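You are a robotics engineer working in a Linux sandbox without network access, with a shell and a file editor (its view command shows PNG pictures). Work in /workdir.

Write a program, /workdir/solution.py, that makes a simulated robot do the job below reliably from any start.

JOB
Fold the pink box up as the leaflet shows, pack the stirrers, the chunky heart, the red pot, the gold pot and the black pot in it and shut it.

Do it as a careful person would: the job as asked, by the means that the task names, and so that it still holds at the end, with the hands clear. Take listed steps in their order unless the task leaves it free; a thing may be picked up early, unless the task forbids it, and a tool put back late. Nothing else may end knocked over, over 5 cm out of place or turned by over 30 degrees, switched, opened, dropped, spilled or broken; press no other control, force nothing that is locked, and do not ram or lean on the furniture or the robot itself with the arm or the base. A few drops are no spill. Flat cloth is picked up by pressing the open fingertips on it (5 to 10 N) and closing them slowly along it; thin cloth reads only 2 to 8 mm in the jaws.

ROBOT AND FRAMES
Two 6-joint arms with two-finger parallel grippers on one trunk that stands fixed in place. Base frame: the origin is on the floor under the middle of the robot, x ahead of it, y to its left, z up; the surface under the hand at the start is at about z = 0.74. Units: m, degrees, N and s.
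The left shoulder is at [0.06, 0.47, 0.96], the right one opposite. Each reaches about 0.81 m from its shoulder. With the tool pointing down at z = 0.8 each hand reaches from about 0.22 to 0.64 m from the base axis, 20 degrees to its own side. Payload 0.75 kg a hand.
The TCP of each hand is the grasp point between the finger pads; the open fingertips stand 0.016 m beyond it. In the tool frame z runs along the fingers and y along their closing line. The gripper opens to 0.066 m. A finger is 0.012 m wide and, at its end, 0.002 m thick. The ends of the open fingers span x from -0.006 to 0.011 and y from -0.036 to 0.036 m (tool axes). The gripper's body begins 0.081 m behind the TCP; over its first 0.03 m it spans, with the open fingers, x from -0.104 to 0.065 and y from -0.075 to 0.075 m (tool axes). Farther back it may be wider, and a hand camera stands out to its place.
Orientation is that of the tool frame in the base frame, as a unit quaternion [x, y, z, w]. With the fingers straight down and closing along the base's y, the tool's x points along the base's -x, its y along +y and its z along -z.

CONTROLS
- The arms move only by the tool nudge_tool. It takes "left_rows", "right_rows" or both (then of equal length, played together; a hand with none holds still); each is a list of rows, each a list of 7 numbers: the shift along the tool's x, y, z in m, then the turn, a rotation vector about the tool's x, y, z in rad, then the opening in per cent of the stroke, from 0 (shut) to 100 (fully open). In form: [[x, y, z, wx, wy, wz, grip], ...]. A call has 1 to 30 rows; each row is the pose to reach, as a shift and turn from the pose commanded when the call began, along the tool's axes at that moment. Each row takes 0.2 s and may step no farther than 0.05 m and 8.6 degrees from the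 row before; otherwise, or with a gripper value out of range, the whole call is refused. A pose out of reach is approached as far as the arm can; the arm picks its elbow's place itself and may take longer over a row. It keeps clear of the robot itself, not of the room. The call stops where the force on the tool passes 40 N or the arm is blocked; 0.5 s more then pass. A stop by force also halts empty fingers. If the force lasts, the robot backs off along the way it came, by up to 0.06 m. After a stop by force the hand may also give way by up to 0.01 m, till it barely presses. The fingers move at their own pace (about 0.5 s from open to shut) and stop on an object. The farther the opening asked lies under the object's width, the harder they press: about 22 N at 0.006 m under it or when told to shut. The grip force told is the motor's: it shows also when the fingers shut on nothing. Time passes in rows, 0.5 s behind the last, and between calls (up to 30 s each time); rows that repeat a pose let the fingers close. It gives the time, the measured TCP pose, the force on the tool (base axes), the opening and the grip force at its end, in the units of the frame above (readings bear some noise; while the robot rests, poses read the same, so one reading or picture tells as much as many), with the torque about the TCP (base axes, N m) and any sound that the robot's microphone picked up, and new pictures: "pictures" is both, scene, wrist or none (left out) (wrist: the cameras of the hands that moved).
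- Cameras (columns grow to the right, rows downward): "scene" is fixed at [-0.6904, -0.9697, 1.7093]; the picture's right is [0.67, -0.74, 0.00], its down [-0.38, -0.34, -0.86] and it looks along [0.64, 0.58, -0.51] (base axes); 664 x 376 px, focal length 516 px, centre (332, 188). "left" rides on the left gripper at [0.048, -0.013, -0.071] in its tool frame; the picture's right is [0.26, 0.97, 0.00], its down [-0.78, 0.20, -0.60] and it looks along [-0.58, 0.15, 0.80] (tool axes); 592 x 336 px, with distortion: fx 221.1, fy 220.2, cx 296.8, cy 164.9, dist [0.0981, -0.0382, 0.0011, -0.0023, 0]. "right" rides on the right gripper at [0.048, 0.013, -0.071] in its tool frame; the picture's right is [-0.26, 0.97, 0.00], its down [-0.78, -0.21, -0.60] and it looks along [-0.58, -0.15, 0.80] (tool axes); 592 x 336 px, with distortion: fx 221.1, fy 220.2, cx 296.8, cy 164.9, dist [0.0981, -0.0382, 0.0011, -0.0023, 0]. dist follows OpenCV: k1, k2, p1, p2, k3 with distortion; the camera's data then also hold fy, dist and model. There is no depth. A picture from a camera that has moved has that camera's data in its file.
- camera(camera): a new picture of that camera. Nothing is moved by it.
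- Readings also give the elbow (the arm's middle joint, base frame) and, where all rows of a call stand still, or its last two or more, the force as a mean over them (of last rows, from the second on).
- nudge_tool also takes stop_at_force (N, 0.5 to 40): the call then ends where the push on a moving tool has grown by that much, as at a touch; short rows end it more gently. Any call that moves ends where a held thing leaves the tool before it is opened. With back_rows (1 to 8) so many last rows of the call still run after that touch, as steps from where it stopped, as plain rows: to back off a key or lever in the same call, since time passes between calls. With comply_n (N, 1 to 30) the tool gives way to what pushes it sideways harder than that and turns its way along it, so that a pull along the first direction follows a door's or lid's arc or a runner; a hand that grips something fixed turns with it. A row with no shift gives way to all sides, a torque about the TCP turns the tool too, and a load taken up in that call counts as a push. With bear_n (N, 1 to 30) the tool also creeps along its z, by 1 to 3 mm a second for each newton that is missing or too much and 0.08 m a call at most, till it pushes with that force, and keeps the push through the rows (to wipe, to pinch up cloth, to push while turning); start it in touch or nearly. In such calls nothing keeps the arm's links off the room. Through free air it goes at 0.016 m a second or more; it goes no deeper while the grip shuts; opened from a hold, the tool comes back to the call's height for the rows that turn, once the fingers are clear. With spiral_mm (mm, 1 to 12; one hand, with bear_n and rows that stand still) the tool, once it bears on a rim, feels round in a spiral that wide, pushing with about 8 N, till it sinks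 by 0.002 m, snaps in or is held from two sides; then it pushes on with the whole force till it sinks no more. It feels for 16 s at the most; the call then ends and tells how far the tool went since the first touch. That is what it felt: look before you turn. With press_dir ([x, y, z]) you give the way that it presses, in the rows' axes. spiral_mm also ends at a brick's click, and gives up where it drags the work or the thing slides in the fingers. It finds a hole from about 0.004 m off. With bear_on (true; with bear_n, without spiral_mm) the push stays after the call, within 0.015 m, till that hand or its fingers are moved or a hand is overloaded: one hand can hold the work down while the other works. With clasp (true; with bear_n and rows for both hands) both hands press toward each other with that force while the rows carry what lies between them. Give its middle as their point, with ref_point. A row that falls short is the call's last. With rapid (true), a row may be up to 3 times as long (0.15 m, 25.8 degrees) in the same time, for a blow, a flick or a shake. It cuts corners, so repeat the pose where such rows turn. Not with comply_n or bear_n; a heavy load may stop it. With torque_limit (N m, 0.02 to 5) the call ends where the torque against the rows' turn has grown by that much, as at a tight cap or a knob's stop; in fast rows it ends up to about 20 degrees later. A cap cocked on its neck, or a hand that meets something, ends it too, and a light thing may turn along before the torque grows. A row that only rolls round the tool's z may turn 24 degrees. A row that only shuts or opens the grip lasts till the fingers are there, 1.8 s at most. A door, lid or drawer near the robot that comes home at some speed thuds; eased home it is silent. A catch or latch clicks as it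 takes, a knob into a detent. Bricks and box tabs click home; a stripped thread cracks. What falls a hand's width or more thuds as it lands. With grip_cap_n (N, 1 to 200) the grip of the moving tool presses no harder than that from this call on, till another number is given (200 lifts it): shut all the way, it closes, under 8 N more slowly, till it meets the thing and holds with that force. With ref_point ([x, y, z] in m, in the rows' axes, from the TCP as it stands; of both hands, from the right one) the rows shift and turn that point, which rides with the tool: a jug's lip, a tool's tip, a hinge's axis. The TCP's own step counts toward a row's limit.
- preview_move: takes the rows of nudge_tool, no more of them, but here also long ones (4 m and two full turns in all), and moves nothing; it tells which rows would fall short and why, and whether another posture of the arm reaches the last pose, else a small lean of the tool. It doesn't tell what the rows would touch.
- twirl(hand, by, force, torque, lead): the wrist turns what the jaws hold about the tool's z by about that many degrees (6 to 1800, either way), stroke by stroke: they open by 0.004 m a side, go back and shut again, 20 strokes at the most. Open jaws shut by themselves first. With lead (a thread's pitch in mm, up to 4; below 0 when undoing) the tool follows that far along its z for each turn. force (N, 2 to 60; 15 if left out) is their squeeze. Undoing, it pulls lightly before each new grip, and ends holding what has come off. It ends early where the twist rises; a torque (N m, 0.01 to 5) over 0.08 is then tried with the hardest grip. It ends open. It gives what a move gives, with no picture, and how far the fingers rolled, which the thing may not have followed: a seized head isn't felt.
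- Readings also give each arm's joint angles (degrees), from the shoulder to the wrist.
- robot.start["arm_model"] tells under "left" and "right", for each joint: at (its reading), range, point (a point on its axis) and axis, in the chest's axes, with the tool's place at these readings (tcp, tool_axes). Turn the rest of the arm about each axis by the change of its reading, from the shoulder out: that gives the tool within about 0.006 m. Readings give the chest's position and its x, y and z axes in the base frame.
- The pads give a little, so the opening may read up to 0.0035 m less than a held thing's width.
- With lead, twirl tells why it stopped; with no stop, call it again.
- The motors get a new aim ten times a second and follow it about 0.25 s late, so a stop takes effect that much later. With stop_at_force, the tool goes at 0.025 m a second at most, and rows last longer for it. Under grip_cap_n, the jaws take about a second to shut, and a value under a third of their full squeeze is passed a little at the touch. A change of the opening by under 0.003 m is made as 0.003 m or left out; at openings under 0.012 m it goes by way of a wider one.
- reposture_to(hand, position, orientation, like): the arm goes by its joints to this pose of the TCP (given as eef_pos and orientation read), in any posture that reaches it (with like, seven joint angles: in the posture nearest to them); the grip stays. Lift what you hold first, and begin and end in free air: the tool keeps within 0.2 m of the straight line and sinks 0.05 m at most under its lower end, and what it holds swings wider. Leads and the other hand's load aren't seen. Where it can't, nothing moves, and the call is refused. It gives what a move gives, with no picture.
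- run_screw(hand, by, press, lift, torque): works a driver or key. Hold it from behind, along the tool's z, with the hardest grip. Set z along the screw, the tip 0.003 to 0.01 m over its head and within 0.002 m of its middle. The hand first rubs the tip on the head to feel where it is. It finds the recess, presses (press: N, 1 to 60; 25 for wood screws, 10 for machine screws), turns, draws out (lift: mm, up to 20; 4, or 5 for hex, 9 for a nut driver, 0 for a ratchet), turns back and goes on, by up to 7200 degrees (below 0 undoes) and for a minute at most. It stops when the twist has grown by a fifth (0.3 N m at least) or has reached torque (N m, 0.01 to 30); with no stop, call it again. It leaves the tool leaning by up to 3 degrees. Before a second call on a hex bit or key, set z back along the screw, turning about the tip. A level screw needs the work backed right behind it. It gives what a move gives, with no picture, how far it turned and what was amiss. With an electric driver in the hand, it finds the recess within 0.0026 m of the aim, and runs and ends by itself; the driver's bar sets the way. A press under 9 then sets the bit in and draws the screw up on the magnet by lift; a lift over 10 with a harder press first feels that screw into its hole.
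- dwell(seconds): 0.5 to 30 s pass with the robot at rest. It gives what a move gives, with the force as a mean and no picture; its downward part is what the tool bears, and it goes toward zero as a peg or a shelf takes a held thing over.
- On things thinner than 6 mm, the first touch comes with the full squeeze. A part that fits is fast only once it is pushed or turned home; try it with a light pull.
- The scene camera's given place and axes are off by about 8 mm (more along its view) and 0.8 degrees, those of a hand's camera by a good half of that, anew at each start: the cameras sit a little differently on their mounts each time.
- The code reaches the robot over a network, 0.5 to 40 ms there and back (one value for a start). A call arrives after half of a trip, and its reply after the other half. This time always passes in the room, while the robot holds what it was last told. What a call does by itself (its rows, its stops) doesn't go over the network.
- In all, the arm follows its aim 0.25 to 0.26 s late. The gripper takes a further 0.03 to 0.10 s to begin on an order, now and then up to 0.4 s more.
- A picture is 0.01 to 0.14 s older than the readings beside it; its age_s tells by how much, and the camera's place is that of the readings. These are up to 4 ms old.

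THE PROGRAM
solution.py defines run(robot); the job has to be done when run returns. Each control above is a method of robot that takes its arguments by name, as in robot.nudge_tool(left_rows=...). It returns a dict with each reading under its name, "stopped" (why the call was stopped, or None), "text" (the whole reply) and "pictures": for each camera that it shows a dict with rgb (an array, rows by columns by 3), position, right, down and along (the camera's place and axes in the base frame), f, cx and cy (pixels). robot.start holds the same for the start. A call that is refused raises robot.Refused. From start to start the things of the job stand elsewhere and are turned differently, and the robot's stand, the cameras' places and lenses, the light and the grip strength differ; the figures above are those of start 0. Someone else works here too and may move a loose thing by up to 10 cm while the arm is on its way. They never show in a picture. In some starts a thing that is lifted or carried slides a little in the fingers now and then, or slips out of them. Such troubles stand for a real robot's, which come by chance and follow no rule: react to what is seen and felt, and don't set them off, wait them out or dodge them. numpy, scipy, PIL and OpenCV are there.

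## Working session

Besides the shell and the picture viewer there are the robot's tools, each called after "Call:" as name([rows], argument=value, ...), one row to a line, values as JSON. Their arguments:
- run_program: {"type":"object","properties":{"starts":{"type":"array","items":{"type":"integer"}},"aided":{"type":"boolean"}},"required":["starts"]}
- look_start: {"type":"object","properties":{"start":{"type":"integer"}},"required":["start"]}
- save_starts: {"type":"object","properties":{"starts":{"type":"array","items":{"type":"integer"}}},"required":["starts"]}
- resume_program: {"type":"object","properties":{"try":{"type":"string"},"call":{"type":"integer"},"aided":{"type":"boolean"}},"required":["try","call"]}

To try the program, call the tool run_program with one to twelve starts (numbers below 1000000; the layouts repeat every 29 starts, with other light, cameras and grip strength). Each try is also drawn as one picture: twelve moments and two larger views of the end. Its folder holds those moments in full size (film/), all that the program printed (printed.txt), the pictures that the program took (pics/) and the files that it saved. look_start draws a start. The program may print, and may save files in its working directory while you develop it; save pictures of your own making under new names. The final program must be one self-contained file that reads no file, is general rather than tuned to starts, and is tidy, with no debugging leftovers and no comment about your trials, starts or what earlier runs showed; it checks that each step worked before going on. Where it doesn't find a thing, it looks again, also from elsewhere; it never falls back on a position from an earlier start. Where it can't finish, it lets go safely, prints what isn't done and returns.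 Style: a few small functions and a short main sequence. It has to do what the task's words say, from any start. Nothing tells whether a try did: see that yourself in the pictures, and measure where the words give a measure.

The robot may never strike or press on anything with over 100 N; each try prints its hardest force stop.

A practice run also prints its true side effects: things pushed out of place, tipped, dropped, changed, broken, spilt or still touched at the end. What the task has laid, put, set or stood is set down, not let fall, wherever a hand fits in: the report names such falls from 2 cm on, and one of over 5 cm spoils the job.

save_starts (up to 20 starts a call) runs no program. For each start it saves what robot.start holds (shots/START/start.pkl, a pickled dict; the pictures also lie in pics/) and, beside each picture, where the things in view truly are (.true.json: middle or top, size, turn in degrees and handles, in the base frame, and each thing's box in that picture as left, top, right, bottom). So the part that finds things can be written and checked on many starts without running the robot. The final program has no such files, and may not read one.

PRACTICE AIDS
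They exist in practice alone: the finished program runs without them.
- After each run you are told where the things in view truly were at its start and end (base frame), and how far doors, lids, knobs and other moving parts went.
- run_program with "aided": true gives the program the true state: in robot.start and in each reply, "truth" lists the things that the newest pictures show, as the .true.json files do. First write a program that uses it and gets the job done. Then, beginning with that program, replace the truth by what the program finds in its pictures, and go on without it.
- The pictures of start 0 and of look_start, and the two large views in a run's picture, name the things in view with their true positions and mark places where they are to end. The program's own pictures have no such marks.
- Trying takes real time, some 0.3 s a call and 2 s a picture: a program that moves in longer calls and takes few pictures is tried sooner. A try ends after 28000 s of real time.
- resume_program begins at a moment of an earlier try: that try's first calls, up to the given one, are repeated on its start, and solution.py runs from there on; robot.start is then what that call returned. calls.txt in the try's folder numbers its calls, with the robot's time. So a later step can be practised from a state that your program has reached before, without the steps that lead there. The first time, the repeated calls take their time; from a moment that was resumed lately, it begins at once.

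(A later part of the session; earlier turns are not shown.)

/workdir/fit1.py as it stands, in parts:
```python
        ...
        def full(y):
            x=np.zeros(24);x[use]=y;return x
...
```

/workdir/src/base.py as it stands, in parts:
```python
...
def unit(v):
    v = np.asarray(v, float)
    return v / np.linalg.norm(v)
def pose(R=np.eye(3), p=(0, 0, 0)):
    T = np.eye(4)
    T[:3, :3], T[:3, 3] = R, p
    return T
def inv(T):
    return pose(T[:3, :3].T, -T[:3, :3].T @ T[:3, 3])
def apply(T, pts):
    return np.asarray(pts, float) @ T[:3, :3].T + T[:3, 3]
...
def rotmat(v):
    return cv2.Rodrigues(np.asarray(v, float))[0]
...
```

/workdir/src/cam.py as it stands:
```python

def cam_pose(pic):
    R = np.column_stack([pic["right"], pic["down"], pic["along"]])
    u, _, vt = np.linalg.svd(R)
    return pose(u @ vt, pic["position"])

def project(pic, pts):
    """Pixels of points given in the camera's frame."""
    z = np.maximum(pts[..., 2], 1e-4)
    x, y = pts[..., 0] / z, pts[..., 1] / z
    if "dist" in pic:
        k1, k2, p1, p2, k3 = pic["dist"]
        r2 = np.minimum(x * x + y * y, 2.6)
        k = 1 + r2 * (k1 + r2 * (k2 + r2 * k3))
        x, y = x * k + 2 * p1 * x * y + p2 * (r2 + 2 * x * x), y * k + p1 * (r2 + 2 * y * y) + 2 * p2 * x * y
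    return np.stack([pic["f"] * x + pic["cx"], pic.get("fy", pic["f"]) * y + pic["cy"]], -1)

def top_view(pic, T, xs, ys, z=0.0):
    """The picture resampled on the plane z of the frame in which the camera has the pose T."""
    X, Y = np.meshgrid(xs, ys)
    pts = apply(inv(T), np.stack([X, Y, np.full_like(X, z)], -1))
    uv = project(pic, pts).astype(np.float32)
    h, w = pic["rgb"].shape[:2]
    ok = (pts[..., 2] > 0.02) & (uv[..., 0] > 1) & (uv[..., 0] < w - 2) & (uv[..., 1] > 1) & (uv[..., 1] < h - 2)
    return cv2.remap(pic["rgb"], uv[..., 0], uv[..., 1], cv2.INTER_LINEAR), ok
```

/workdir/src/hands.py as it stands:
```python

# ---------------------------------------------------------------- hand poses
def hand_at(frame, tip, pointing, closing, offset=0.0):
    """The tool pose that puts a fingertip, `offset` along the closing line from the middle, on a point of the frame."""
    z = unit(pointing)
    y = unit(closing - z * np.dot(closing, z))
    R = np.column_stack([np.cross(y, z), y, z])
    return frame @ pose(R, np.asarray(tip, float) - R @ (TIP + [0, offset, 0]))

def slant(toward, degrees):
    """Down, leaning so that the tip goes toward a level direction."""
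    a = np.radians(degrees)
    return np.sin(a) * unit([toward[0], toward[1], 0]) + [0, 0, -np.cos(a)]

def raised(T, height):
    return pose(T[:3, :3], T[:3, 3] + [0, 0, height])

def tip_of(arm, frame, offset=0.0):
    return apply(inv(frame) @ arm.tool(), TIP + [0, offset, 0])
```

```bash
cd /workdir; cat src/devrun.py src/common.py; for e in 16 17 20 21 22 23 25 26; do echo "#### e$e"; cat src/e$e.py; done; cat build.sh last.sh
```

```text
# ---------------------------------------------------------------- DEV
import os, traceback
LOGF = []
def log(*a):
    LOGF.append(" ".join(str(x) for x in a))
np.set_printoptions(precision=4, suppress=True, linewidth=200)
class Proxy:
    def __init__(s, robot, n=0):
        s.robot, s.n, s.start, s.Refused, s.last, s.hist = robot, n, robot.start, robot.Refused, robot.start, []
    def __getattr__(s, name):
        def f(**kw):
            s.n += 1
            r = s.last = getattr(s.robot, name)(**kw)
            if r.get("stopped"): log("STOP", s.n, r["stopped"][:150])
            if "out of reach" in r["text"]:
                s.short = s.__dict__.get("short", 0) + 1
                if s.short > 4: raise RuntimeError("short again: " + str(s.n))
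            for l in r["text"].split("\n"):
                if any(w in l for w in ("sound", "click", "thud", "heard", "short", "clear")): log("  !", s.n, l[:200])
            s.hist.append((s.n, name, {k: v for k, v in r.items() if k != "pictures"}))
            return r
        return f
TRUTH = {}
HIDE = set()
def tru(rig, tag=""):
    t = rig.robot.last.get("truth") or []
    TRUTH.update({x["name"].replace("pink box ", ""): x for x in t})
    short = lambda n: "".join(w[0] for w in n.split()[2:]).upper() if len(n.split()) > 3 else n.split()[-1]
    b = TRUTH.get("pink box")
    log(f"[{rig.robot.n}]", tag, b and f"({b['centre'][0]*1e3:.0f} {b['centre'][1]*1e3:.0f} {b['yaw']:.0f} t{b['tilt']})", " ".join(f"{short(x['name'])}={x['now']:.0f}" for x in sorted(t, key=lambda x: x["name"]) if "now" in x and abs(x["now"]) > 1.5 and short(x["name"]) not in HIDE))
MIDS = {"pink box": (0, 0), "right side": (122.2, 0), "left side": (-122.2, 0), "front wall": (0, -112), "back wall": (0, 112), "lid": (0, 219), "inner wall": (0, -169), "wall top": (0, -141),
        "right front ear": (122.9, -113), "left front ear": (-122.9, -113), "right back ear": (122.9, 113), "left back ear": (-122.9, 113)}
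def true_box(rig):
    t = {x["name"].replace("pink box ", ""): x for x in rig.robot.last.get("truth") or []}
    b = t.get("pink box") or TRUTH["pink box"]
    ks = [k for k in MIDS if k in t and abs(t[k]["centre"][2] - 0.7412) < 0.002]
    if len(ks) < 4: return flat(*b["centre"][:2], np.radians(b["yaw"]))
    A = np.array([MIDS[k] for k in ks]) / 1e3; B = np.array([t[k]["centre"][:2] for k in ks])
    a, bb = (A - A.mean(0)) @ [1, 1j], (B - B.mean(0)) @ [1, 1j]
    yaw = np.angle((bb * a.conj()).sum())
    return flat(*(B.mean(0) - rz(yaw)[:2, :2] @ A.mean(0)), yaw)
def ang(name): return TRUTH[name]["now"]
TRACK = []
_send = Rig.send
def _send_logged(rig, plans, **o):
    ok = _send(rig, plans, **o)
    if ok:
        for a in plans: TRACK.append((a.hand, ik(a.hand, a.cmd), a.q, a.lead.copy(), a.force, a.tool()[2, 3]))
    return ok
Rig.send = _send_logged

SHOTS = []
def shot(rig, source, tag=""):
    v = rig.look(source)
    t = {x["name"].replace("pink box ", ""): x for x in rig.robot.last.get("truth") or []}
    TRUTH.update(t)
    SHOTS.append(dict(tag=tag, n=rig.robot.n, pic=v.pic, cam=v.camera(), truth=dict(TRUTH), seen=list(t), box=true_box(rig), tools=[(a.tool(), a.gap) for a in rig.arms], hand=getattr(source, "hand", source)))
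    return v
def snapshot(rig, name, **state):
    robot, rig.robot = rig.robot, None
    pickle.dump((robot.n, rig, SCENE_ERROR, TRUTH, state), open(f"state_{name}.pkl", "wb"))
    rig.robot = robot
    log("SNAP", name, robot.n)
def run(robot):
    import sys, types
    mod = sys.modules.setdefault(Arm.__module__, types.ModuleType(Arm.__module__))
    for k, v in list(globals().items()):
        if isinstance(v, type): setattr(mod, k, v)
    t0 = time.time()
    robot = Proxy(robot)
    try:
        if RESUME:
            robot.n, rig, SCENE_ERROR[:], t, state = pickle.load(open(RESUME, "rb"))
            TRUTH.update(t)
            rig.robot = robot
            for a in rig.arms: a.__dict__.setdefault('push', np.zeros(3)); a.__dict__.setdefault('unsure', True)
        else:
            rig, state = Rig(robot), {}
        experiment(rig, **state)
    except Exception:
        log(traceback.format_exc()); print(traceback.format_exc()[-600:])
    log("real", round(time.time() - t0), "cpu", round(time.process_time()))
    open("log.txt", "w").write("\n".join(LOGF) + "\n")
    pickle.dump(robot.hist, open("hist.pkl", "wb")); pickle.dump(SHOTS, open("shots.pkl", "wb")); pickle.dump(TRACK, open("track.pkl", "wb"))
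FLAPS={'left side':(-0.0965,0.04,X,1,0.0512),'right side':(0.0965,0.0,-X,-1,0.0512),'left lid wing':(-0.0924,0.24,X,1,0.0428),'right lid wing':(0.0924,0.22,-X,-1,0.0428),'lid flap':(0.0,0.3005,-Y,1,0.0435),'inner wall':(0,-0.1444,Y,-1,0.0494)}
def flap(rig,box,name,goal,top=134):
    x,y,inw,side,width=FLAPS[name]; R=rig.right
    for i in range(8):
        S=Straddle(rig,hinge_frame(box,x,y,inw),side,width)
        rig.swing(R,S.at(0.008,0,STROKE,0.09),gap=STROKE)
        shot(rig,R,name); box=true_box(rig); rest=ang(name)+(ang('wall top') if name=='inner wall' else 0); tru(rig,f'== {name}')
        if rest>goal: return box
        S=Straddle(rig,hinge_frame(box,x,y,inw),side,width)
        S.turn_over(rest,top) if rest>32 else S.stroke(rest,28 if name=='inner wall' else 44)
    raise Trouble(name)
def see(rig,tag=''):
    shot(rig,rig.right,tag); shot(rig,'scene',tag); tru(rig,tag); return true_box(rig)
#### e16
FLAPS={'left side':(-0.0965,0.04,X,1,0.0512),'right side':(0.0965,0.0,-X,-1,0.0512),'left lid wing':(-0.0924,0.24,X,1,0.0428),'right lid wing':(0.0924,0.22,-X,-1,0.0428),'lid flap':(0.0,0.3005,-Y,1,0.0435),'inner wall':(0,-0.1444,Y,-1,0.0494)}
def flap(rig,box,name,goal,lean=51):
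    x,y,inw,side,width=FLAPS[name]; R=rig.right
    for i in range(6):
        S=Straddle(rig,hinge_frame(box,x,y,inw),side,width)
        rig.go(R,S.at(0.008,0,STROKE,0.09),gap=STROKE)
        shot(rig,R,name); box=true_box(rig); rest=ang(name); tru(rig,f'== {name}')
        if rest>goal: return box
        S=Straddle(rig,hinge_frame(box,x,y,inw),side,width)
        S.pinch(rest,lean) if rest>32 else S.stroke(rest,44)
    raise Trouble(name)
def see(rig,tag=''):
    shot(rig,rig.right,tag); shot(rig,'scene',tag); tru(rig,tag); return true_box(rig)
def experiment(rig, box=None):
    L,R=rig.arms
    box=flap(rig,box,'right side',70)
    carry(rig,box,flat(0.37,-0.2,np.pi),1); box=see(rig,'carried')
    snapshot(rig,'sides',box=box)
    for sx,sy in ((-1,1),(-1,-1),(1,-1),(1,1)):
        n='left' if sx<0 else 'right'
        if sy*sx<0:
            if sx>0: unpin(rig,L)
            pin(rig,L,box,(-sx*0.06,-0.17),unit([-0.3,1,0]),30,18); tru(rig,f'pinned {L.force}')
        fold_ear(rig,box,sx,sy,ang(n+' side'),0,148)
        box=see(rig,'ear')
    unpin(rig,L)
    snapshot(rig,'ears',box=box)
#### e17
def experiment(rig, box=None):
    L,R=rig.arms
    for sx,sy in ((-1,1),(-1,-1),(1,-1),(1,1)):
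        n='left' if sx<0 else 'right'
        if sy*sx<0:
            if sx>0: unpin(rig,L)
            pin(rig,L,box,(-sx*0.075,-0.183),Y,35,12); tru(rig,f'pinned {L.force}')
        fold_ear(rig,box,sx,sy,ang(n+' side'),0,148)
        box=see(rig,'ear')
    unpin(rig,L); rig.go(L,PARK['left'])
    snapshot(rig,'ears',box=box)
    box=flap(rig,box,'inner wall',7)
    snapshot(rig,'inner',box=box)
    rig.go(R,raised(R.aim,0.05))
    pin(rig,R,box,(0,0.03),-Y,25,22)
    raise_front(rig,box)
    unpin(rig,R); box=see(rig,'front')
    snapshot(rig,'front',box=box)
#### e20
def experiment(rig, box=None):
    L,R=rig.arms
    def at(angle, height):
        return hand_at(box @ pose(ry(np.radians(90 - angle)), [0.0965, 0, 0]), [0, 0.025, height], slant(-Y, 20), -X)
    rig.go(R, at(87, 0.022), at(87, 0.022), speed=0.01)
    arm = rig.left
    def at(u, z, lean, gap):
        return hand_at(box, [0.0, u / 1000 - 0.0865, z / 1000], slant(Y, lean), -Y, -gap / 2000)
    def go(u,z,lean,gap,**o):
        rig.go(arm, at(u, z, lean, gap), gap=[gap / 1000], speed=0.0015,**o); tru(rig, f"{u} {z} {(tip_of(arm, box, -arm.gap / 2)[1:] * 1e3 + [86.5, 0]).round()} {arm.gap} {arm.squeeze} {arm.force}")
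    rig.swing(arm, at(-75, 140, 25, 60), gap=0.06)
    rig.go(arm, at(-75, 78, 25, 60), at(-45, 84, 25, 60),at(-14, 94, 25, 60))
    for p in ((5, 94, 25, 60), (22, 88, 25, 56), (33, 76, 25, 46), (30, 65, 25, 41)): go(*p)
    go(24,58,25,33,push=-10*Z); go(18,54,25,25,push=-20*Z); go(18,52,25,24,push=-24*Z)
    rig.call('dwell',seconds=8); tru(rig,'held')
    go(28,51,25,37,push=-12*Z); go(40,46,20,52,push=-8*Z)
    for p in ((42, 34, 15, 52), (38, 24, 12, 45), (30, 18, 8, 35), (22, 16, 4, 26), (14, 16, 0, 17)): go(*p,push=-8*Z)
    rig.go(arm, at(8, 16, 0, 9), gap=0, grip_cap_n=200); tru(rig, f"pinched {arm.gap} {arm.squeeze} {tip_of(arm,box)}")
    rig.call('dwell',seconds=4); tru(rig,'held')
    rig.go(arm, arm.aim, push=0*Z)
    rig.go(arm, arm.aim, gap=0.035); tru(rig, "open")
    rig.go(arm, raised(arm.aim, 0.1))
    rig.go(R,R.aim,gap=0.03,push=0*Z); unpin(rig,R); shot(rig,L); box=see(rig,'rolled')
    snapshot(rig,'rolled',box=box)
#### e21
def tab():
    f,w,i=np.radians([ang('front wall'),ang('wall top'),ang('inner wall')])
    a=np.array([f,f+w,f+w+i]); l=np.array([51,6.9,52.4])
    return f"tab u {-(l*np.cos(a)).sum():.2f} z {1.2+(l*np.sin(a)).sum():.2f} {np.degrees([f,w,i]).round(1)}"
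def experiment(rig, box=None):
    L,R=rig.arms
    def at(z): return hand_at(box,[-0.04,-0.083,z],-Z,-Y)
    rig.go(L,at(0.09),at(0.015),gap=0.03)
    rig.go(L,at(0.015),at(0.015),gap=0,grip_cap_n=10); shot(rig,L); log(tab())
    def top(z): return hand_at(box,[0.075,-0.082,z],unit(slant(-Y,15)+slant(-X,22)+Z),X)
    rig.go(R,raised(R.aim,0.03),gap=0); rig.swing(R,top(0.1))
    rig.go(R,top(0.062)); rig.go(R,top(0.056),speed=0.004); tru(rig,f'{tip_of(R,box)}')
    for f in (10,20,26,32):
        rig.go(R,top(0.055),top(0.055),push=-f*Z); rig.call('dwell',seconds=1); tru(rig); log(f,tip_of(R,box),R.force,tab())
    for g in (0.008,0.009,0.010,0.011):
        rig.go(L,L.aim,L.aim,gap=g); rig.call('dwell',seconds=1); tru(rig); log(g,L.gap,L.squeeze,R.force,tab())
    rig.go(L,L.aim,L.aim,gap=0,grip_cap_n=200); rig.call('dwell',seconds=1); tru(rig); log(L.gap,L.squeeze,R.force,tab())
    rig.go(L,L.aim,gap=0.05); unpin(rig,R); rig.go(L,at(0.1)); box=see(rig,'home'); log(tab())
    snapshot(rig,'home',box=box)
#### e22
def experiment(rig, box=None):
    L,R=rig.arms
    HIDE.update('LBE RBE LFE RFE LS RS FW IW WT'.split())
    rig.swing(L,PARK['left'])
    box=flap(rig,box,'left lid wing',87,155)
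    carry(rig,box,flat(0.378,-0.08,np.pi),-1,90); box=see(rig)
    box=flap(rig,box,'right lid wing',87,155)
    snapshot(rig,'wings',box=box)
    box=flap(rig,box,'lid flap',50,103)
    carry(rig,box,flat(0.375,-0.07,np.pi),1,90)
    box=see(rig,'flap')
    snapshot(rig,'flap',box=box)
    raise_back(rig,box,ang('right lid wing'))
    rig.go(L,PARK['left'])
    box=see(rig,'back')
    snapshot(rig,'back',box=box)
#### e23
def experiment(rig, box=None):
    L,R=rig.arms
    HIDE.update('LBE RBE LFE RFE LS RS FW IW WT'.split())
    raise_back(rig,box,ang('right lid wing'))
    rig.go(L,PARK['left'])
    box=see(rig,'back')
    snapshot(rig,'back',box=box)
#### e25
def experiment(rig, box=None):
    L,R=rig.arms
    HIDE.update('LFE RFE LS RS FW IW WT LBE RBE'.split())
    rig.go(R,raised(R.aim,0.05)); rig.swing(R,PARK['right'])
    rig.swing(L,viewpoint(L,np.array([0.45,0.24,TABLE]),-20,0,0.33)); shot(rig,L,'items')
    for name in ITEMS:
        t=TRUTH[name]
        pack(rig,box,name,np.array(t['centre']),np.radians(t['yaw']))
        box=true_box(rig)
    rig.go(L,PARK['left'])
    box=see(rig,'packed')
    snapshot(rig,'packed',box=box)
#### e26
def shut(rig,box):
    L,R=rig.arms
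    def horn(y,z,lean=42): return hand_at(box,[0,y-0.002,z],slant(Y,lean),-Y)
    b=ang('back wall')
    rig.swing(L,horn(-0.12,0.1),gap=0)
    rig.go(L,horn(-0.11,0.042)); rig.go(L,horn(-0.092,0.042),speed=0.005)
    rig.swing(R,hand_at(box,[0.03,0.3,0.22],slant(-Y,20),X))
    rig.swing(R,behind_lid(box,b,0,0.2,60,0.02),gap=STROKE)
    rig.go(R,behind_lid(box,b,0,0.15,60,0.02)); shot(rig,'scene'); tru(rig,'behind'); box=true_box(rig)
    rig.go(R,*[behind_lid(box,*p) for p in ((b,0,.15,60),(55,0,.14,58),(75,3,.13,52),(88,12,.125,50),(89,20,.113,48),(89,30,.1,47),(89,45,.066,40),(89,52,.058,37),(89,62,.06,35),(89,67,.06,33))],speed=0.005)
    rig.go(L,horn(-0.13,0.06),horn(-0.13,0.12)); shot(rig,L); shot(rig,'scene'); tru(rig,f'{R.force}')
    snapshot(rig,'half',box=box)
    box=true_box(rig); l,f0=ang('lid'),ang('lid flap')
    def at(l,f,d,more=0): return horn(*on_flap(90,l,f,d,0.0012+more))
    rig.go(L,at(l,f0,0.032,0.012))
    for f,d in ((f0,.032),(70,.029),(85,.027),(104,.025)):
        rig.go(L,at(l,f,d),speed=0.004,push=box[:3,:3]@Y*(f-f0)*0.12); shot(rig,L); tru(rig,f'f {f} {tip_of(L,box)} {apply(inv(box)@L.aim,TIP)}')
    for l2,lean in ((70,30),(75,28),(79,27)):
        rig.move({L:[at(l2,103,0.025)],R:[behind_lid(box,89,l2+3,.06,lean)]},speed=0.003); shot(rig,L); tru(rig,f'l {l2} {tip_of(L,box)} {L.force} {R.force}')
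    rig.go(L,horn(-0.095,0.067),push=0*Z,speed=0.005); shot(rig,L); tru(rig,'left off')
    if ang('lid flap')<90: return
    rig.go(L,horn(-0.095,0.105),horn(-0.06,0.1))
    rig.go(L,horn(-0.06,0.054),speed=0.004,push=-5*Z); shot(rig,L); tru(rig,'pressed')
    rig.press(L,-10*Z); rig.call('dwell',seconds=9); tru(rig,'held')
    rig.go(R,shifted(R.aim,box[:3,:3]@[0,0.006,0.006]),raised(R.aim,0.1)); rig.go(R,PARK['right'])
    unpin(rig,L); shot(rig,L); tru(rig,'free'); rig.go(L,PARK['left']); rig.call('dwell',seconds=20)
    box=see(rig,'shut')
def experiment(rig, box=None):
    L,R=rig.arms
    HIDE.update('LFE RFE LS RS FW IW WT LBE RBE LLW RLW'.split())
    L.unsure=R.unsure=True
    shut(rig,see(rig,'resumed'))
#!/bin/bash
# usage: build.sh exp [resume-state]
cd /workdir
{ for f in $(cat src/ORDER); do cat src/$f.py; done; cat src/$1.py; if [ -n "$2" ]; then echo "RESUME='/workdir/runs/$2.pkl'"; else echo "RESUME=None"; fi; } > solution.py
python3 -m py_compile solution.py
cd /workdir; D=$(ls -d runs/*_start* | tail -1); echo $D; cut -c1-170 $D/log.txt | grep -v "^ *[~^]*$"
```

```bash
cd /workdir; cat dev.py clear.py mont.py; python3 - <<'E'
import pickle,glob
for f in sorted(glob.glob('runs/*/shots.pkl')):
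    s=pickle.load(open(f,'rb'))
    if s: print(f,len(s),''.join(x['hand'][0] for x in s), open(f.replace('shots.pkl','log.txt')).read().strip().split('\n')[-1])
E
```

```text
import json,glob,sys,os
from PIL import Image
for f in open('/workdir/src/ORDER').read().split():
    exec(open(f'/workdir/src/{f}.py').read())
np.set_printoptions(precision=4,suppress=True,linewidth=200)
log=print
def truth(s):
    allt={}
    for c in ['scene','left','right']:
        for t in json.load(open(f'/workdir/shots/{s}/pics/000_{c}.true.json'))['things']: allt[t['name']]=t
    return allt
def truebox(s):
    t=truth(s)
    b=t['pink box']
    a=np.array(t['pink box right side']['centre'])-np.array(t['pink box left side']['centre']) if 'pink box left side' in t and 'pink box right side' in t else None
    yaw=np.arctan2(a[1],a[0]) if a is not None else np.radians(b['yaw'])
    return pose(rz(yaw),[*b['centre'][:2],TABLE])
def start(s): return pickle.load(open(f'/workdir/shots/{s}/start.pkl','rb'))
exec(''.join(open(f'src/{f}.py').read() for f in 'base cam arm calib hands fold'.split()))
def balls(hand,T,gap=0.0):
    b=[(0.004,s*(gap/2+0.002+0.2*d),0.016-d,0.005+0.22*d) for s in(-1,1) for d in np.arange(0,0.09,0.015)]
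    b+=[(0,y,-0.1,0.022) for y in np.linspace(-0.055,0.055,6)]+[(x,y,-0.1,0.024) for x in(-0.04,-0.08) for y in (-0.012,0.012)]+[(0.05,0,-0.085,0.025)]
    b+=[(0,0,z,0.035) for z in(-0.13,-0.16,-0.2)]
    b=np.array(b); P=np.c_[apply(T,b[:,:3]),b[:,3]]
    q=ik(hand,T)
    if q is None: return None
    e=shoulder(hand)+rz(SIGN[hand]*q[0])@ry(q[1]+UPPER_LEAN)[:,2]*UPPER; w=T[:3,3]-HAND*T[:3,2]
    return np.r_[P,[[*(w+(e-w)*t),0.035] for t in np.linspace(0,1,10)]]
def clear(TL,TR,gl=0.0,gr=0.0):
    a,b=balls('left',TL,gl),balls('right',TR,gr)
    if a is None or b is None: return np.nan
    return (np.linalg.norm(a[:,None,:3]-b[None,:,:3],axis=2)-a[:,None,3]-b[None,:,3]).min()
def Q(hand,T):
    q=ik(hand,T); return None if q is None else np.degrees(q).round()
import sys,glob
from PIL import Image, ImageDraw
def mont(files,out,cols=3,rot=0,scale=1.0,crop=None):
    ims=[]
    for f in files:
        im=Image.open(f).convert('RGB')
        if crop: im=im.crop(crop)
        if rot: im=im.rotate(rot,expand=True)
        if scale!=1: im=im.resize((int(im.width*scale),int(im.height*scale)),Image.LANCZOS)
        ImageDraw.Draw(im).text((3,3),f.split('/')[1][:14]+' '+f.split('/')[-1],fill=(255,255,0))
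        ims.append(im)
    w=max(i.width for i in ims);h=max(i.height for i in ims)
    cols=min(cols,len(ims))
    M=Image.new('RGB',(w*cols,h*((len(ims)+cols-1)//cols)))
    for i,im in enumerate(ims): M.paste(im,(w*(i%cols),h*(i//cols)))
    M.save(out)
if __name__=='__main__':
    import argparse
    a=argparse.ArgumentParser();a.add_argument('files',nargs='+');a.add_argument('-o',default='tmp/m.png');a.add_argument('-c',type=int,default=3);a.add_argument('-r',type=int,default=0);a.add_argument('-s',type=float,default=1);a.add_argument('--crop',type=int,nargs=4)
    a=a.parse_args();mont(a.files,a.o,a.c,a.r,a.s,a.crop)
runs/028_start20/shots.pkl 3 rrr real 39 cpu 1
runs/029_start20/shots.pkl 5 rrrrr real 58 cpu 1
runs/030_start20/shots.pkl 5 rrrrr real 50 cpu 1
runs/031_start20/shots.pkl 11 rrrrrsrrrrr real 128 cpu 2
runs/032_start20/shots.pkl 8 rrrrrsrs real 56 cpu 1
runs/033_start20/shots.pkl 14 rsrsrsrsrrrrrr real 95 cpu 2
runs/034_start20/shots.pkl 14 rsrsrsrsrrrsrs real 88 cpu 2
runs/035_start20/shots.pkl 6 rsslrs real 23 cpu 1
runs/036_start20/shots.pkl 4 slrs real 22 cpu 1
runs/037_start20/shots.pkl 4 slrs real 24 cpu 1
runs/038_start20/shots.pkl 2 rr real 27 cpu 1
runs/039_start20/shots.pkl 5 sslrs real 31 cpu 1
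runs/040_start20/shots.pkl 4 slrs real 27 cpu 1
runs/041_start20/shots.pkl 5 rrlrs real 23 cpu 1
runs/042_start20/shots.pkl 3 lrs real 31 cpu 1
runs/043_start20/shots.pkl 3 lrs real 32 cpu 1
runs/044_start20/shots.pkl 3 rrs real 12 cpu 1
runs/045_start20/shots.pkl 3 lrs real 21 cpu 1
runs/046_start20/shots.pkl 3 lrs real 22 cpu 1
runs/047_start20/shots.pkl 11 rrrrrrrrrrr real 88 cpu 2
runs/048_start20/shots.pkl 17 rrrrrrsrrrrrrrrrs real 145 cpu 2
runs/049_start20/shots.pkl 16 rrrrrsrrrrrrrrrr real 111 cpu 2
runs/051_start20/shots.pkl 2 rs real 6 cpu 1
runs/052_start20/shots.pkl 2 rs real 23 cpu 1
runs/053_start20/shots.pkl 11 sllllllllls real 19 cpu 1
runs/054_start20/shots.pkl 19 rrrrrrsrrrrrrrrrsrs real 133 cpu 3
runs/055_start20/shots.pkl 6 llllll real 16 cpu 1
runs/056_start20/shots.pkl 13 lllllllllllrs real 41 cpu 1
runs/057_start20/shots.pkl 11 sllllllllls real 22 cpu 1
runs/058_start20/shots.pkl 16 rslsllllllllllrs real 31 cpu 1
runs/059_start20/shots.pkl 12 rslsllllllll real 13 cpu 1
runs/060_start20/shots.pkl 26 lllllllllllslsllllllllllrs real 74 cpu 2
runs/061_start20/shots.pkl 17 rsslsllllllllllrs real 41 cpu 2
```

```bash
cd /workdir; cat > tmp/v1.py <<'E'
exec(open('dev.py').read())
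ims=[]
for run,i in (('031',3),('034',6),('054',7),('046',0)):
    s=pickle.load(open(f'runs/{run}_start20/shots.pkl','rb'))[i]
    rgb=s['pic']['rgb'][::-1,::-1]
    f=rgb.astype(np.float32)
    ch=(f[...,0]-f[...,1])/(f.max(2)+20)
    g=np.clip(128+ch*300,0,255).astype(np.uint8)
    ims.append(np.hstack([rgb,np.dstack([g]*3)]))
Image.fromarray(np.vstack(ims)).save('tmp/m.png')
E
python3 tmp/v1.py
```

```text
(no output)
```

View /workdir/tmp/m.png

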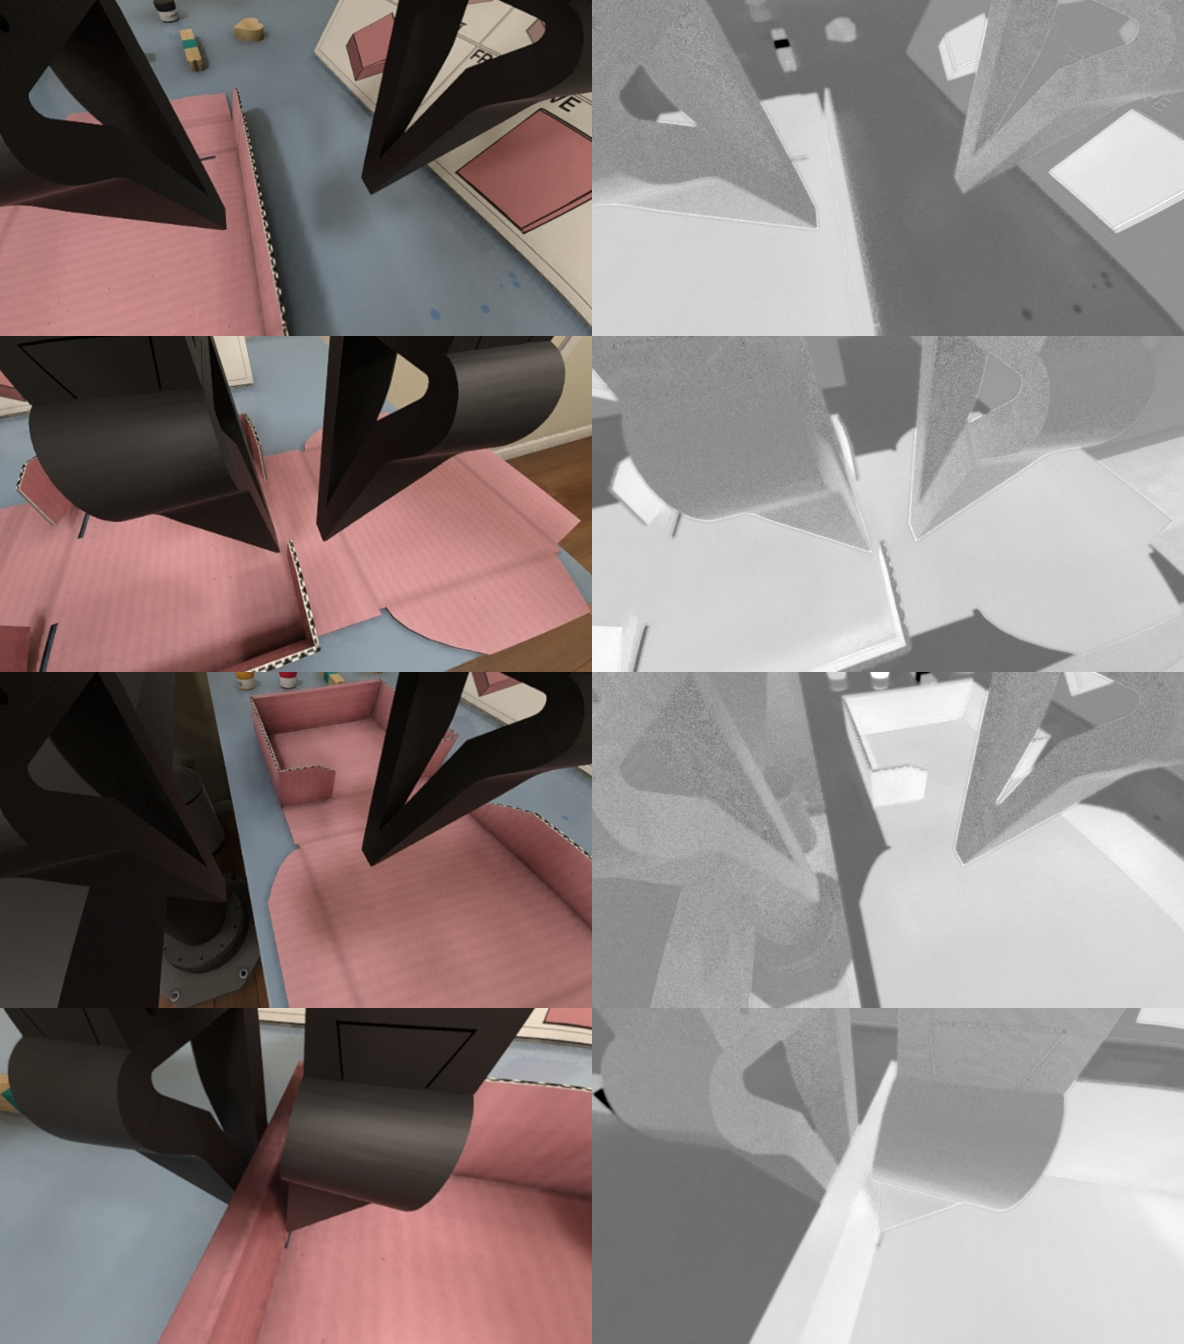

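```bash
cd /workdir; mkdir -p old && cp -r src old/src_ctx6 && mkdir -p v2 && cp src/base.py src/cam.py src/arm.py src/hands.py v2/ && cat > v2/model.py <<'E'

# ---------------------------------------------------------------- the box's shape
CARD = 0.0026
SIDE = {1: "right", -1: "left"}
END = {1: "back", -1: "front"}

def mirrored(half):
    return half + [(-x, y) for x, y in half[::-1]]

def design():
    """Each panel's parent and its outline in the flat blank (mm); the outline's last and first corner lie on the crease."""
    panels = {"base": (None, mirrored([(96.5, -86.5), (96.5, 86.5)])),
              "front wall": ("base", mirrored([(97.5, -86.5), (97.5, -137.5)])),
              "wall top": ("front wall", mirrored([(95.5, -137.5), (95.5, -144.4)])),
              "inner wall": ("wall top", mirrored([(93.6, -144.4), (91.6, -193.8), (70, -193.8), (66, -196.7), (38, -196.7), (34, -193.8)])),
              "back wall": ("base", mirrored([(96.3, 86.5), (96.3, 137.7)])),
              "lid": ("back wall", mirrored([(92.4, 137.7), (92.4, 300.5)])),
              "lid flap": ("lid", mirrored([(87.7, 300.5), (75.6, 344.1)]))}
    for s, side in SIDE.items():
        wing = [(92.4, 141.7), (111.2, 153), (124.4, 170.3), (135.2, 191.5), (135.2, 278), (92.4, 294.8)]
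        panels[f"{side} lid wing"] = ("lid", [(s * x, y) for x, y in wing])
        panels[f"{side} side"] = ("base", [(s * x, y) for x, y in [(96.5, -83.2), (147.7, -83.2), (147.7, 83.2), (96.5, 83.2)]])
        for t, end in END.items():
            ear = [(100, 83.2), (100, 142.7), (135.7, 142.7), (145.8, 122.8), (145.8, 83.2)]
            panels[f"{side} {end} ear"] = (f"{side} side", [(s * x, t * y) for x, y in ear])
    return panels

class Panel:
    """A panel of the blank, with its crease and points along its edges."""

    def __init__(self, name, parent, outline):
        self.name, self.parent = name, parent
        self.outline = np.c_[outline, np.zeros(len(outline))] / 1000
        a, b = self.outline[0], self.outline[-1]
        middle = self.outline.mean(0)
        self.pivot = (a + b) / 2 + Z * CARD / 2
        self.outward = unit(np.cross(Z, b - a))
        self.outward *= np.sign(self.outward @ (middle - a))
        self.width = ((self.outline - a) @ self.outward).max()
        self.points, self.along = along_lines(zip(self.outline, np.roll(self.outline, -1, 0)), 0.004)
        self.normals = np.cross(self.along, Z)
        self.normals *= np.sign(((self.points - middle) * self.normals).sum(1))[:, None]

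    def fold(self, degrees):
        R = rotmat(np.radians(degrees) * np.cross(self.outward, Z))
        return pose(R, self.pivot - R @ self.pivot)

def along_lines(lines, spacing):
    """Points spread over line segments, with the segments' directions."""
    pts, dirs = [], []
    for a, b in lines:
        n = int(np.linalg.norm(b - a) / spacing) - 1
        pts += [a + (b - a) * (i + 1) / (n + 1) for i in range(n)]
        dirs += [unit(b - a)] * n
    return np.array(pts), np.array(dirs)

X, Y, Z = np.eye(3)
PANELS = {name: Panel(name, *entry) for name, entry in design().items()}

def cell_of(pts):
    """The index of points of the flat blank in its map."""
    return np.clip(pts[:, 1] * 2000 + 420, 0, 1139).astype(int), np.clip(pts[:, 0] * 2000 + 320, 0, 639).astype(int)

def blank_map():
    labels = np.full((1140, 640), -1, np.int16)
    for i, panel in enumerate(PANELS.values()):
        cv2.fillPoly(labels, [np.column_stack(cell_of(panel.outline)[::-1]).astype(np.int32)], i)
    return labels

BLANK = blank_map()
OWNER = np.concatenate([[i] * len(p.points) for i, p in enumerate(PANELS.values())])
POINTS, ALONG, NORMALS = (np.vstack([getattr(p, part) for p in PANELS.values()]) for part in ("points", "along", "normals"))
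CUT = BLANK[cell_of(POINTS + 0.0015 * NORMALS)] < 0

def frames(angles):
    """Where each panel lies in the box's frame for the given angles of the creases."""
    found = {None: np.eye(4)}
    for name, panel in PANELS.items():
        found[name] = found[panel.parent] @ panel.fold(angles[name]) if angles.get(name) else found[panel.parent]
    return np.array(list(found.values())[1:])

def turned(Ts, vectors):
    return np.einsum("nij,nj->ni", Ts[:, :3, :3], vectors)

def placed(Ts, pts):
    return turned(Ts, pts) + Ts[:, :3, 3]

def first_hit(Ts, eye, targets):
    """How far along the rays from the eye, as a share of the way to each target, the box is met."""
    nearest = np.full(len(targets), np.inf)
    for i, T in enumerate(Ts):
        start, rays = (eye - T[:3, 3]) @ T[:3, :3], (targets - eye) @ T[:3, :3]
        share = (np.clip(start[2], 0, CARD) - start[2]) / (rays[:, 2] + 1e-12)
        hit = (share > 0) & (BLANK[cell_of(start + share[:, None] * rays)] == i)
        nearest[hit] = np.minimum(nearest[hit], share[hit])
    return nearest

def visible_edges(Ts, eye, pixel):
    """The edges at which pink borders on a cut face or on the background, seen from the eye; `pixel` is a pixel's angle.

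    Gives their panels, their points in the blank and, in the box's frame, the way from the pink side across them."""
    owner = np.tile(OWNER, 2)
    upper = np.repeat([1.0, -1.0], len(OWNER))
    flat_pts = np.tile(POINTS, (2, 1)) + (upper[:, None] > 0) * CARD * Z
    pts, along, normal = placed(Ts[owner], flat_pts), turned(Ts[owner], np.tile(ALONG, (2, 1))), turned(Ts[owner], np.tile(NORMALS, (2, 1)))
    face, sight = Ts[owner, :3, 2] * upper[:, None], pts - eye
    reach = np.linalg.norm(sight, axis=1)
    across = np.cross(sight, along)
    across /= np.linalg.norm(across, axis=1, keepdims=True) + 1e-12
    on_cut = np.tile(CUT, 2) & ((sight * normal).sum(1) < 0) & (CARD * np.abs((across * face).sum(1)) > pixel * reach)
    across *= np.sign((across * np.where(on_cut[:, None], -face, normal)).sum(1))[:, None]
    step = across * (pixel * reach)[:, None]
    pink, beyond = first_hit(Ts, eye, pts - 3 * step), first_hit(Ts, eye, pts + 4 * step)
    unhidden = first_hit(Ts, eye, pts + step) > 1 - 0.005 / reach
    ok = unhidden & np.isfinite(pink) & (on_cut | ((sight * face).sum(1) < 0) & np.isinf(beyond))
    return owner[ok], flat_pts[ok], along[ok], across[ok], on_cut[ok]
E
cat > v2/dev.py <<'E'
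import json,glob,sys,os
from PIL import Image
def load(names):
    for f in names.split(): exec(compile(open(f'/workdir/v2/{f}.py').read(),f,'exec'),globals())
load('base cam arm model')
np.set_printoptions(precision=4,suppress=True,linewidth=200)
log=print
def shots(run): return pickle.load(open(glob.glob(f'/workdir/runs/{run}_start*/shots.pkl')[0],'rb'))
def angles_of(s): return {k:v['now'] for k,v in s['truth'].items() if 'now' in v}
E
cat > tmp/v2.py <<'E'
exec(open('v2/dev.py').read())
ims=[]
for run,i in (('031',3),('034',6),('054',7),('061',4)):
    s=shots(run)[i]; pic=s['pic']
    T=inv(s['box'])@s['cam']; Ts=frames(angles_of(s))
    t0=time.time(); o,p,al,ac,cut=visible_edges(Ts,T[:3,3],1/pic['f']); print(time.time()-t0,len(o),len(OWNER))
    P=placed(Ts[o],p); L=apply(inv(T),P); uv=project(pic,L); uv2=project(pic,apply(inv(T),P+ac*1e-3))
    im=cv2.resize(pic['rgb'],None,fx=1.5,fy=1.5,interpolation=cv2.INTER_CUBIC)
    for a,b,c,l in zip(uv,uv2,cut,L):
        if l[2]<0.02 or np.hypot(l[0],l[1])>1.5*l[2]: continue
        a2=(a+.5)*1.5-.5
        cv2.line(im,tuple(a2.round().astype(int)),tuple((a2+unit(b-a)*3).round().astype(int)),(255,255,0) if c else (0,255,0),1)
    ims.append(im[::-1,::-1])
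Image.fromarray(np.vstack([np.hstack(ims[:2]),np.hstack(ims[2:])])).save('tmp/m.png')
E
python3 tmp/v2.py
```

```text
0.010979413986206055 395 1401
0.010542631149291992 416 1401
0.007129669189453125 636 1401
0.007246255874633789 553 1401Traceback (most recent call last):
  File "/workdir/tmp/v2.py", line 14, in <module>
    Image.fromarray(np.vstack([np.hstack(ims[:2]),np.hstack(ims[2:])])).save('tmp/m.png')
                                                  ~~~~~~~~~^^^^^^^^^
    return _nx.concatenate(arrs, 1, dtype=dtype, casting=casting)
           ~~~~~~~~~~~~~~~^^^^^^^^^^^^^^^^^^^^^^^^^^^^^^^^^^^^^^^
ValueError: all the input array dimensions except for the concatenation axis must match exactly, but along dimension 0, the array at index 0 has size 504 and the array at index 1 has size 564
```

View /workdir/tmp/m.png

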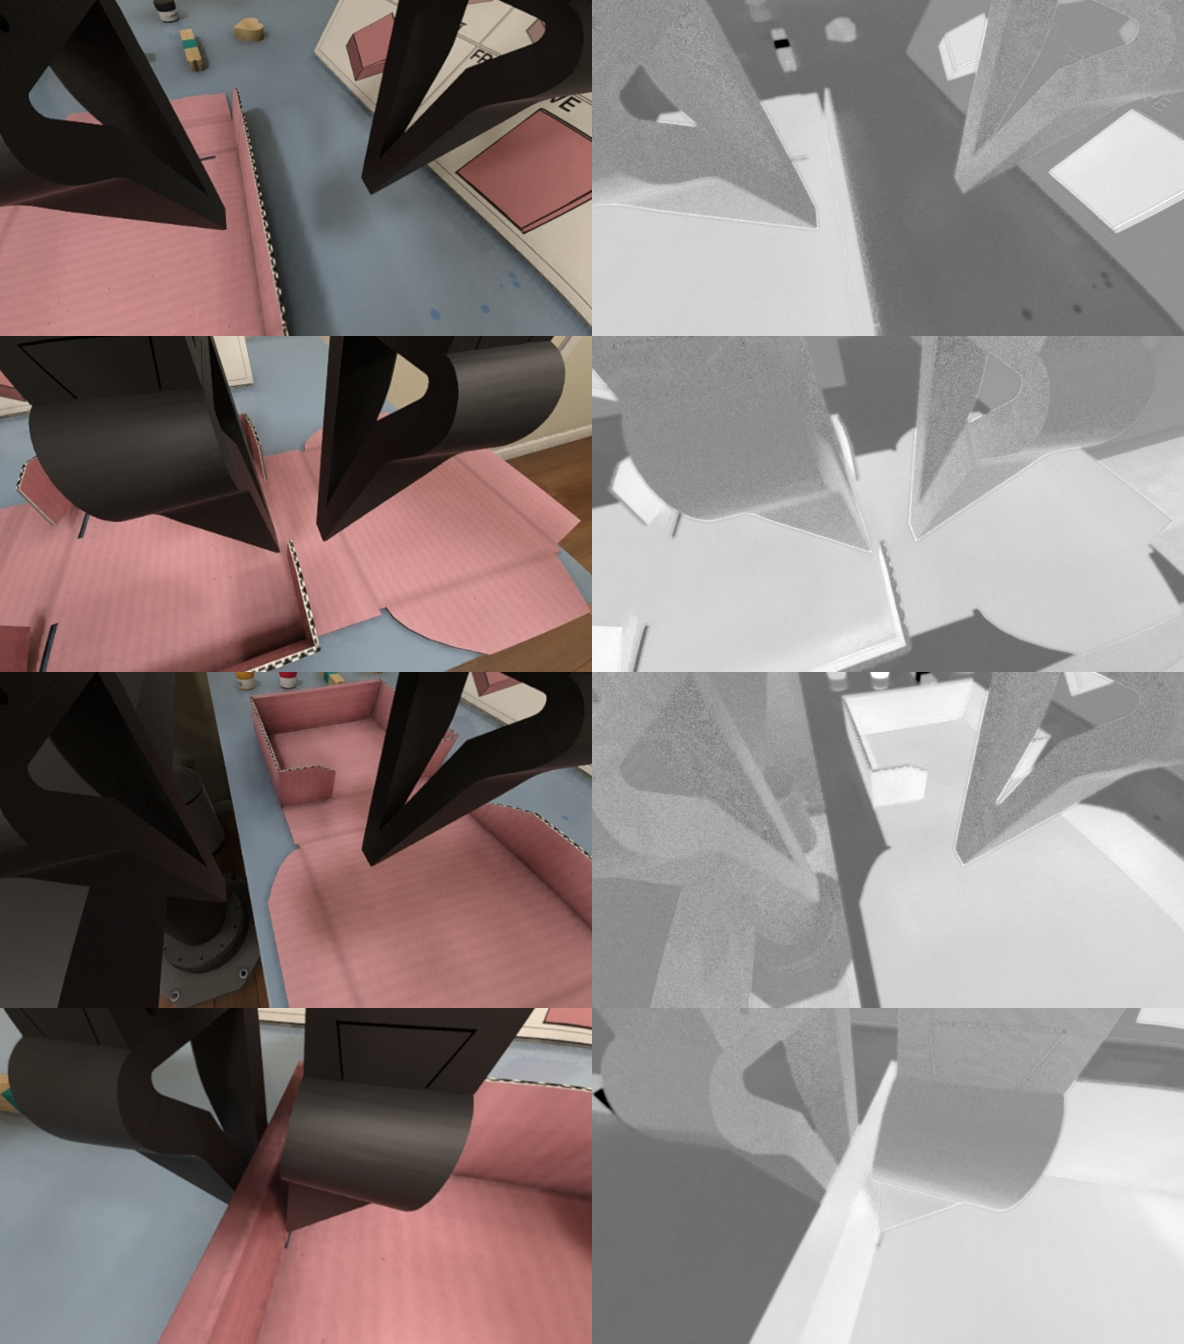

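```bash
cd /workdir; sed -i "s/('061',4)/('061',3)/" tmp/v2.py; python3 - <<'E'
s=open('/workdir/tmp/v2.py').read()
s=s.replace("    ims.append(im","""    tool,gap=s['tools'][s['hand']=='right']
    for sg in (1,-1):
        H=np.array([(-1,0,16),(9,0,16),(9,2,16),(-1,2,16),(-14.6,3.6,-24),(17.2,18.5,-24),(17,0,-24),(-14,0,-24),(-25,0,-50),(24,0,-50),(24,32,-50),(-25,32,-50)])/1e3
        H=(H+[0,gap/2,0])*[1,sg,1]
        L=np.vstack([a+(b-a)*np.linspace(0,1,8)[:,None] for a in H for b in H])
        uv=project(pic,apply(inv(s['cam'])@tool,L))
        cv2.polylines(im,[cv2.convexHull(((uv+.5)*1.5-.5).astype(np.int32))],True,(0,255,255))
    ims.append(im""")
open('/workdir/tmp/v2.py','w').write(s)
E
python3 tmp/v2.py
```

```text
0.012017011642456055 395 1401
0.011996269226074219 416 1401
0.012121200561523438 636 1401
0.013127326965332031 353 1401
```

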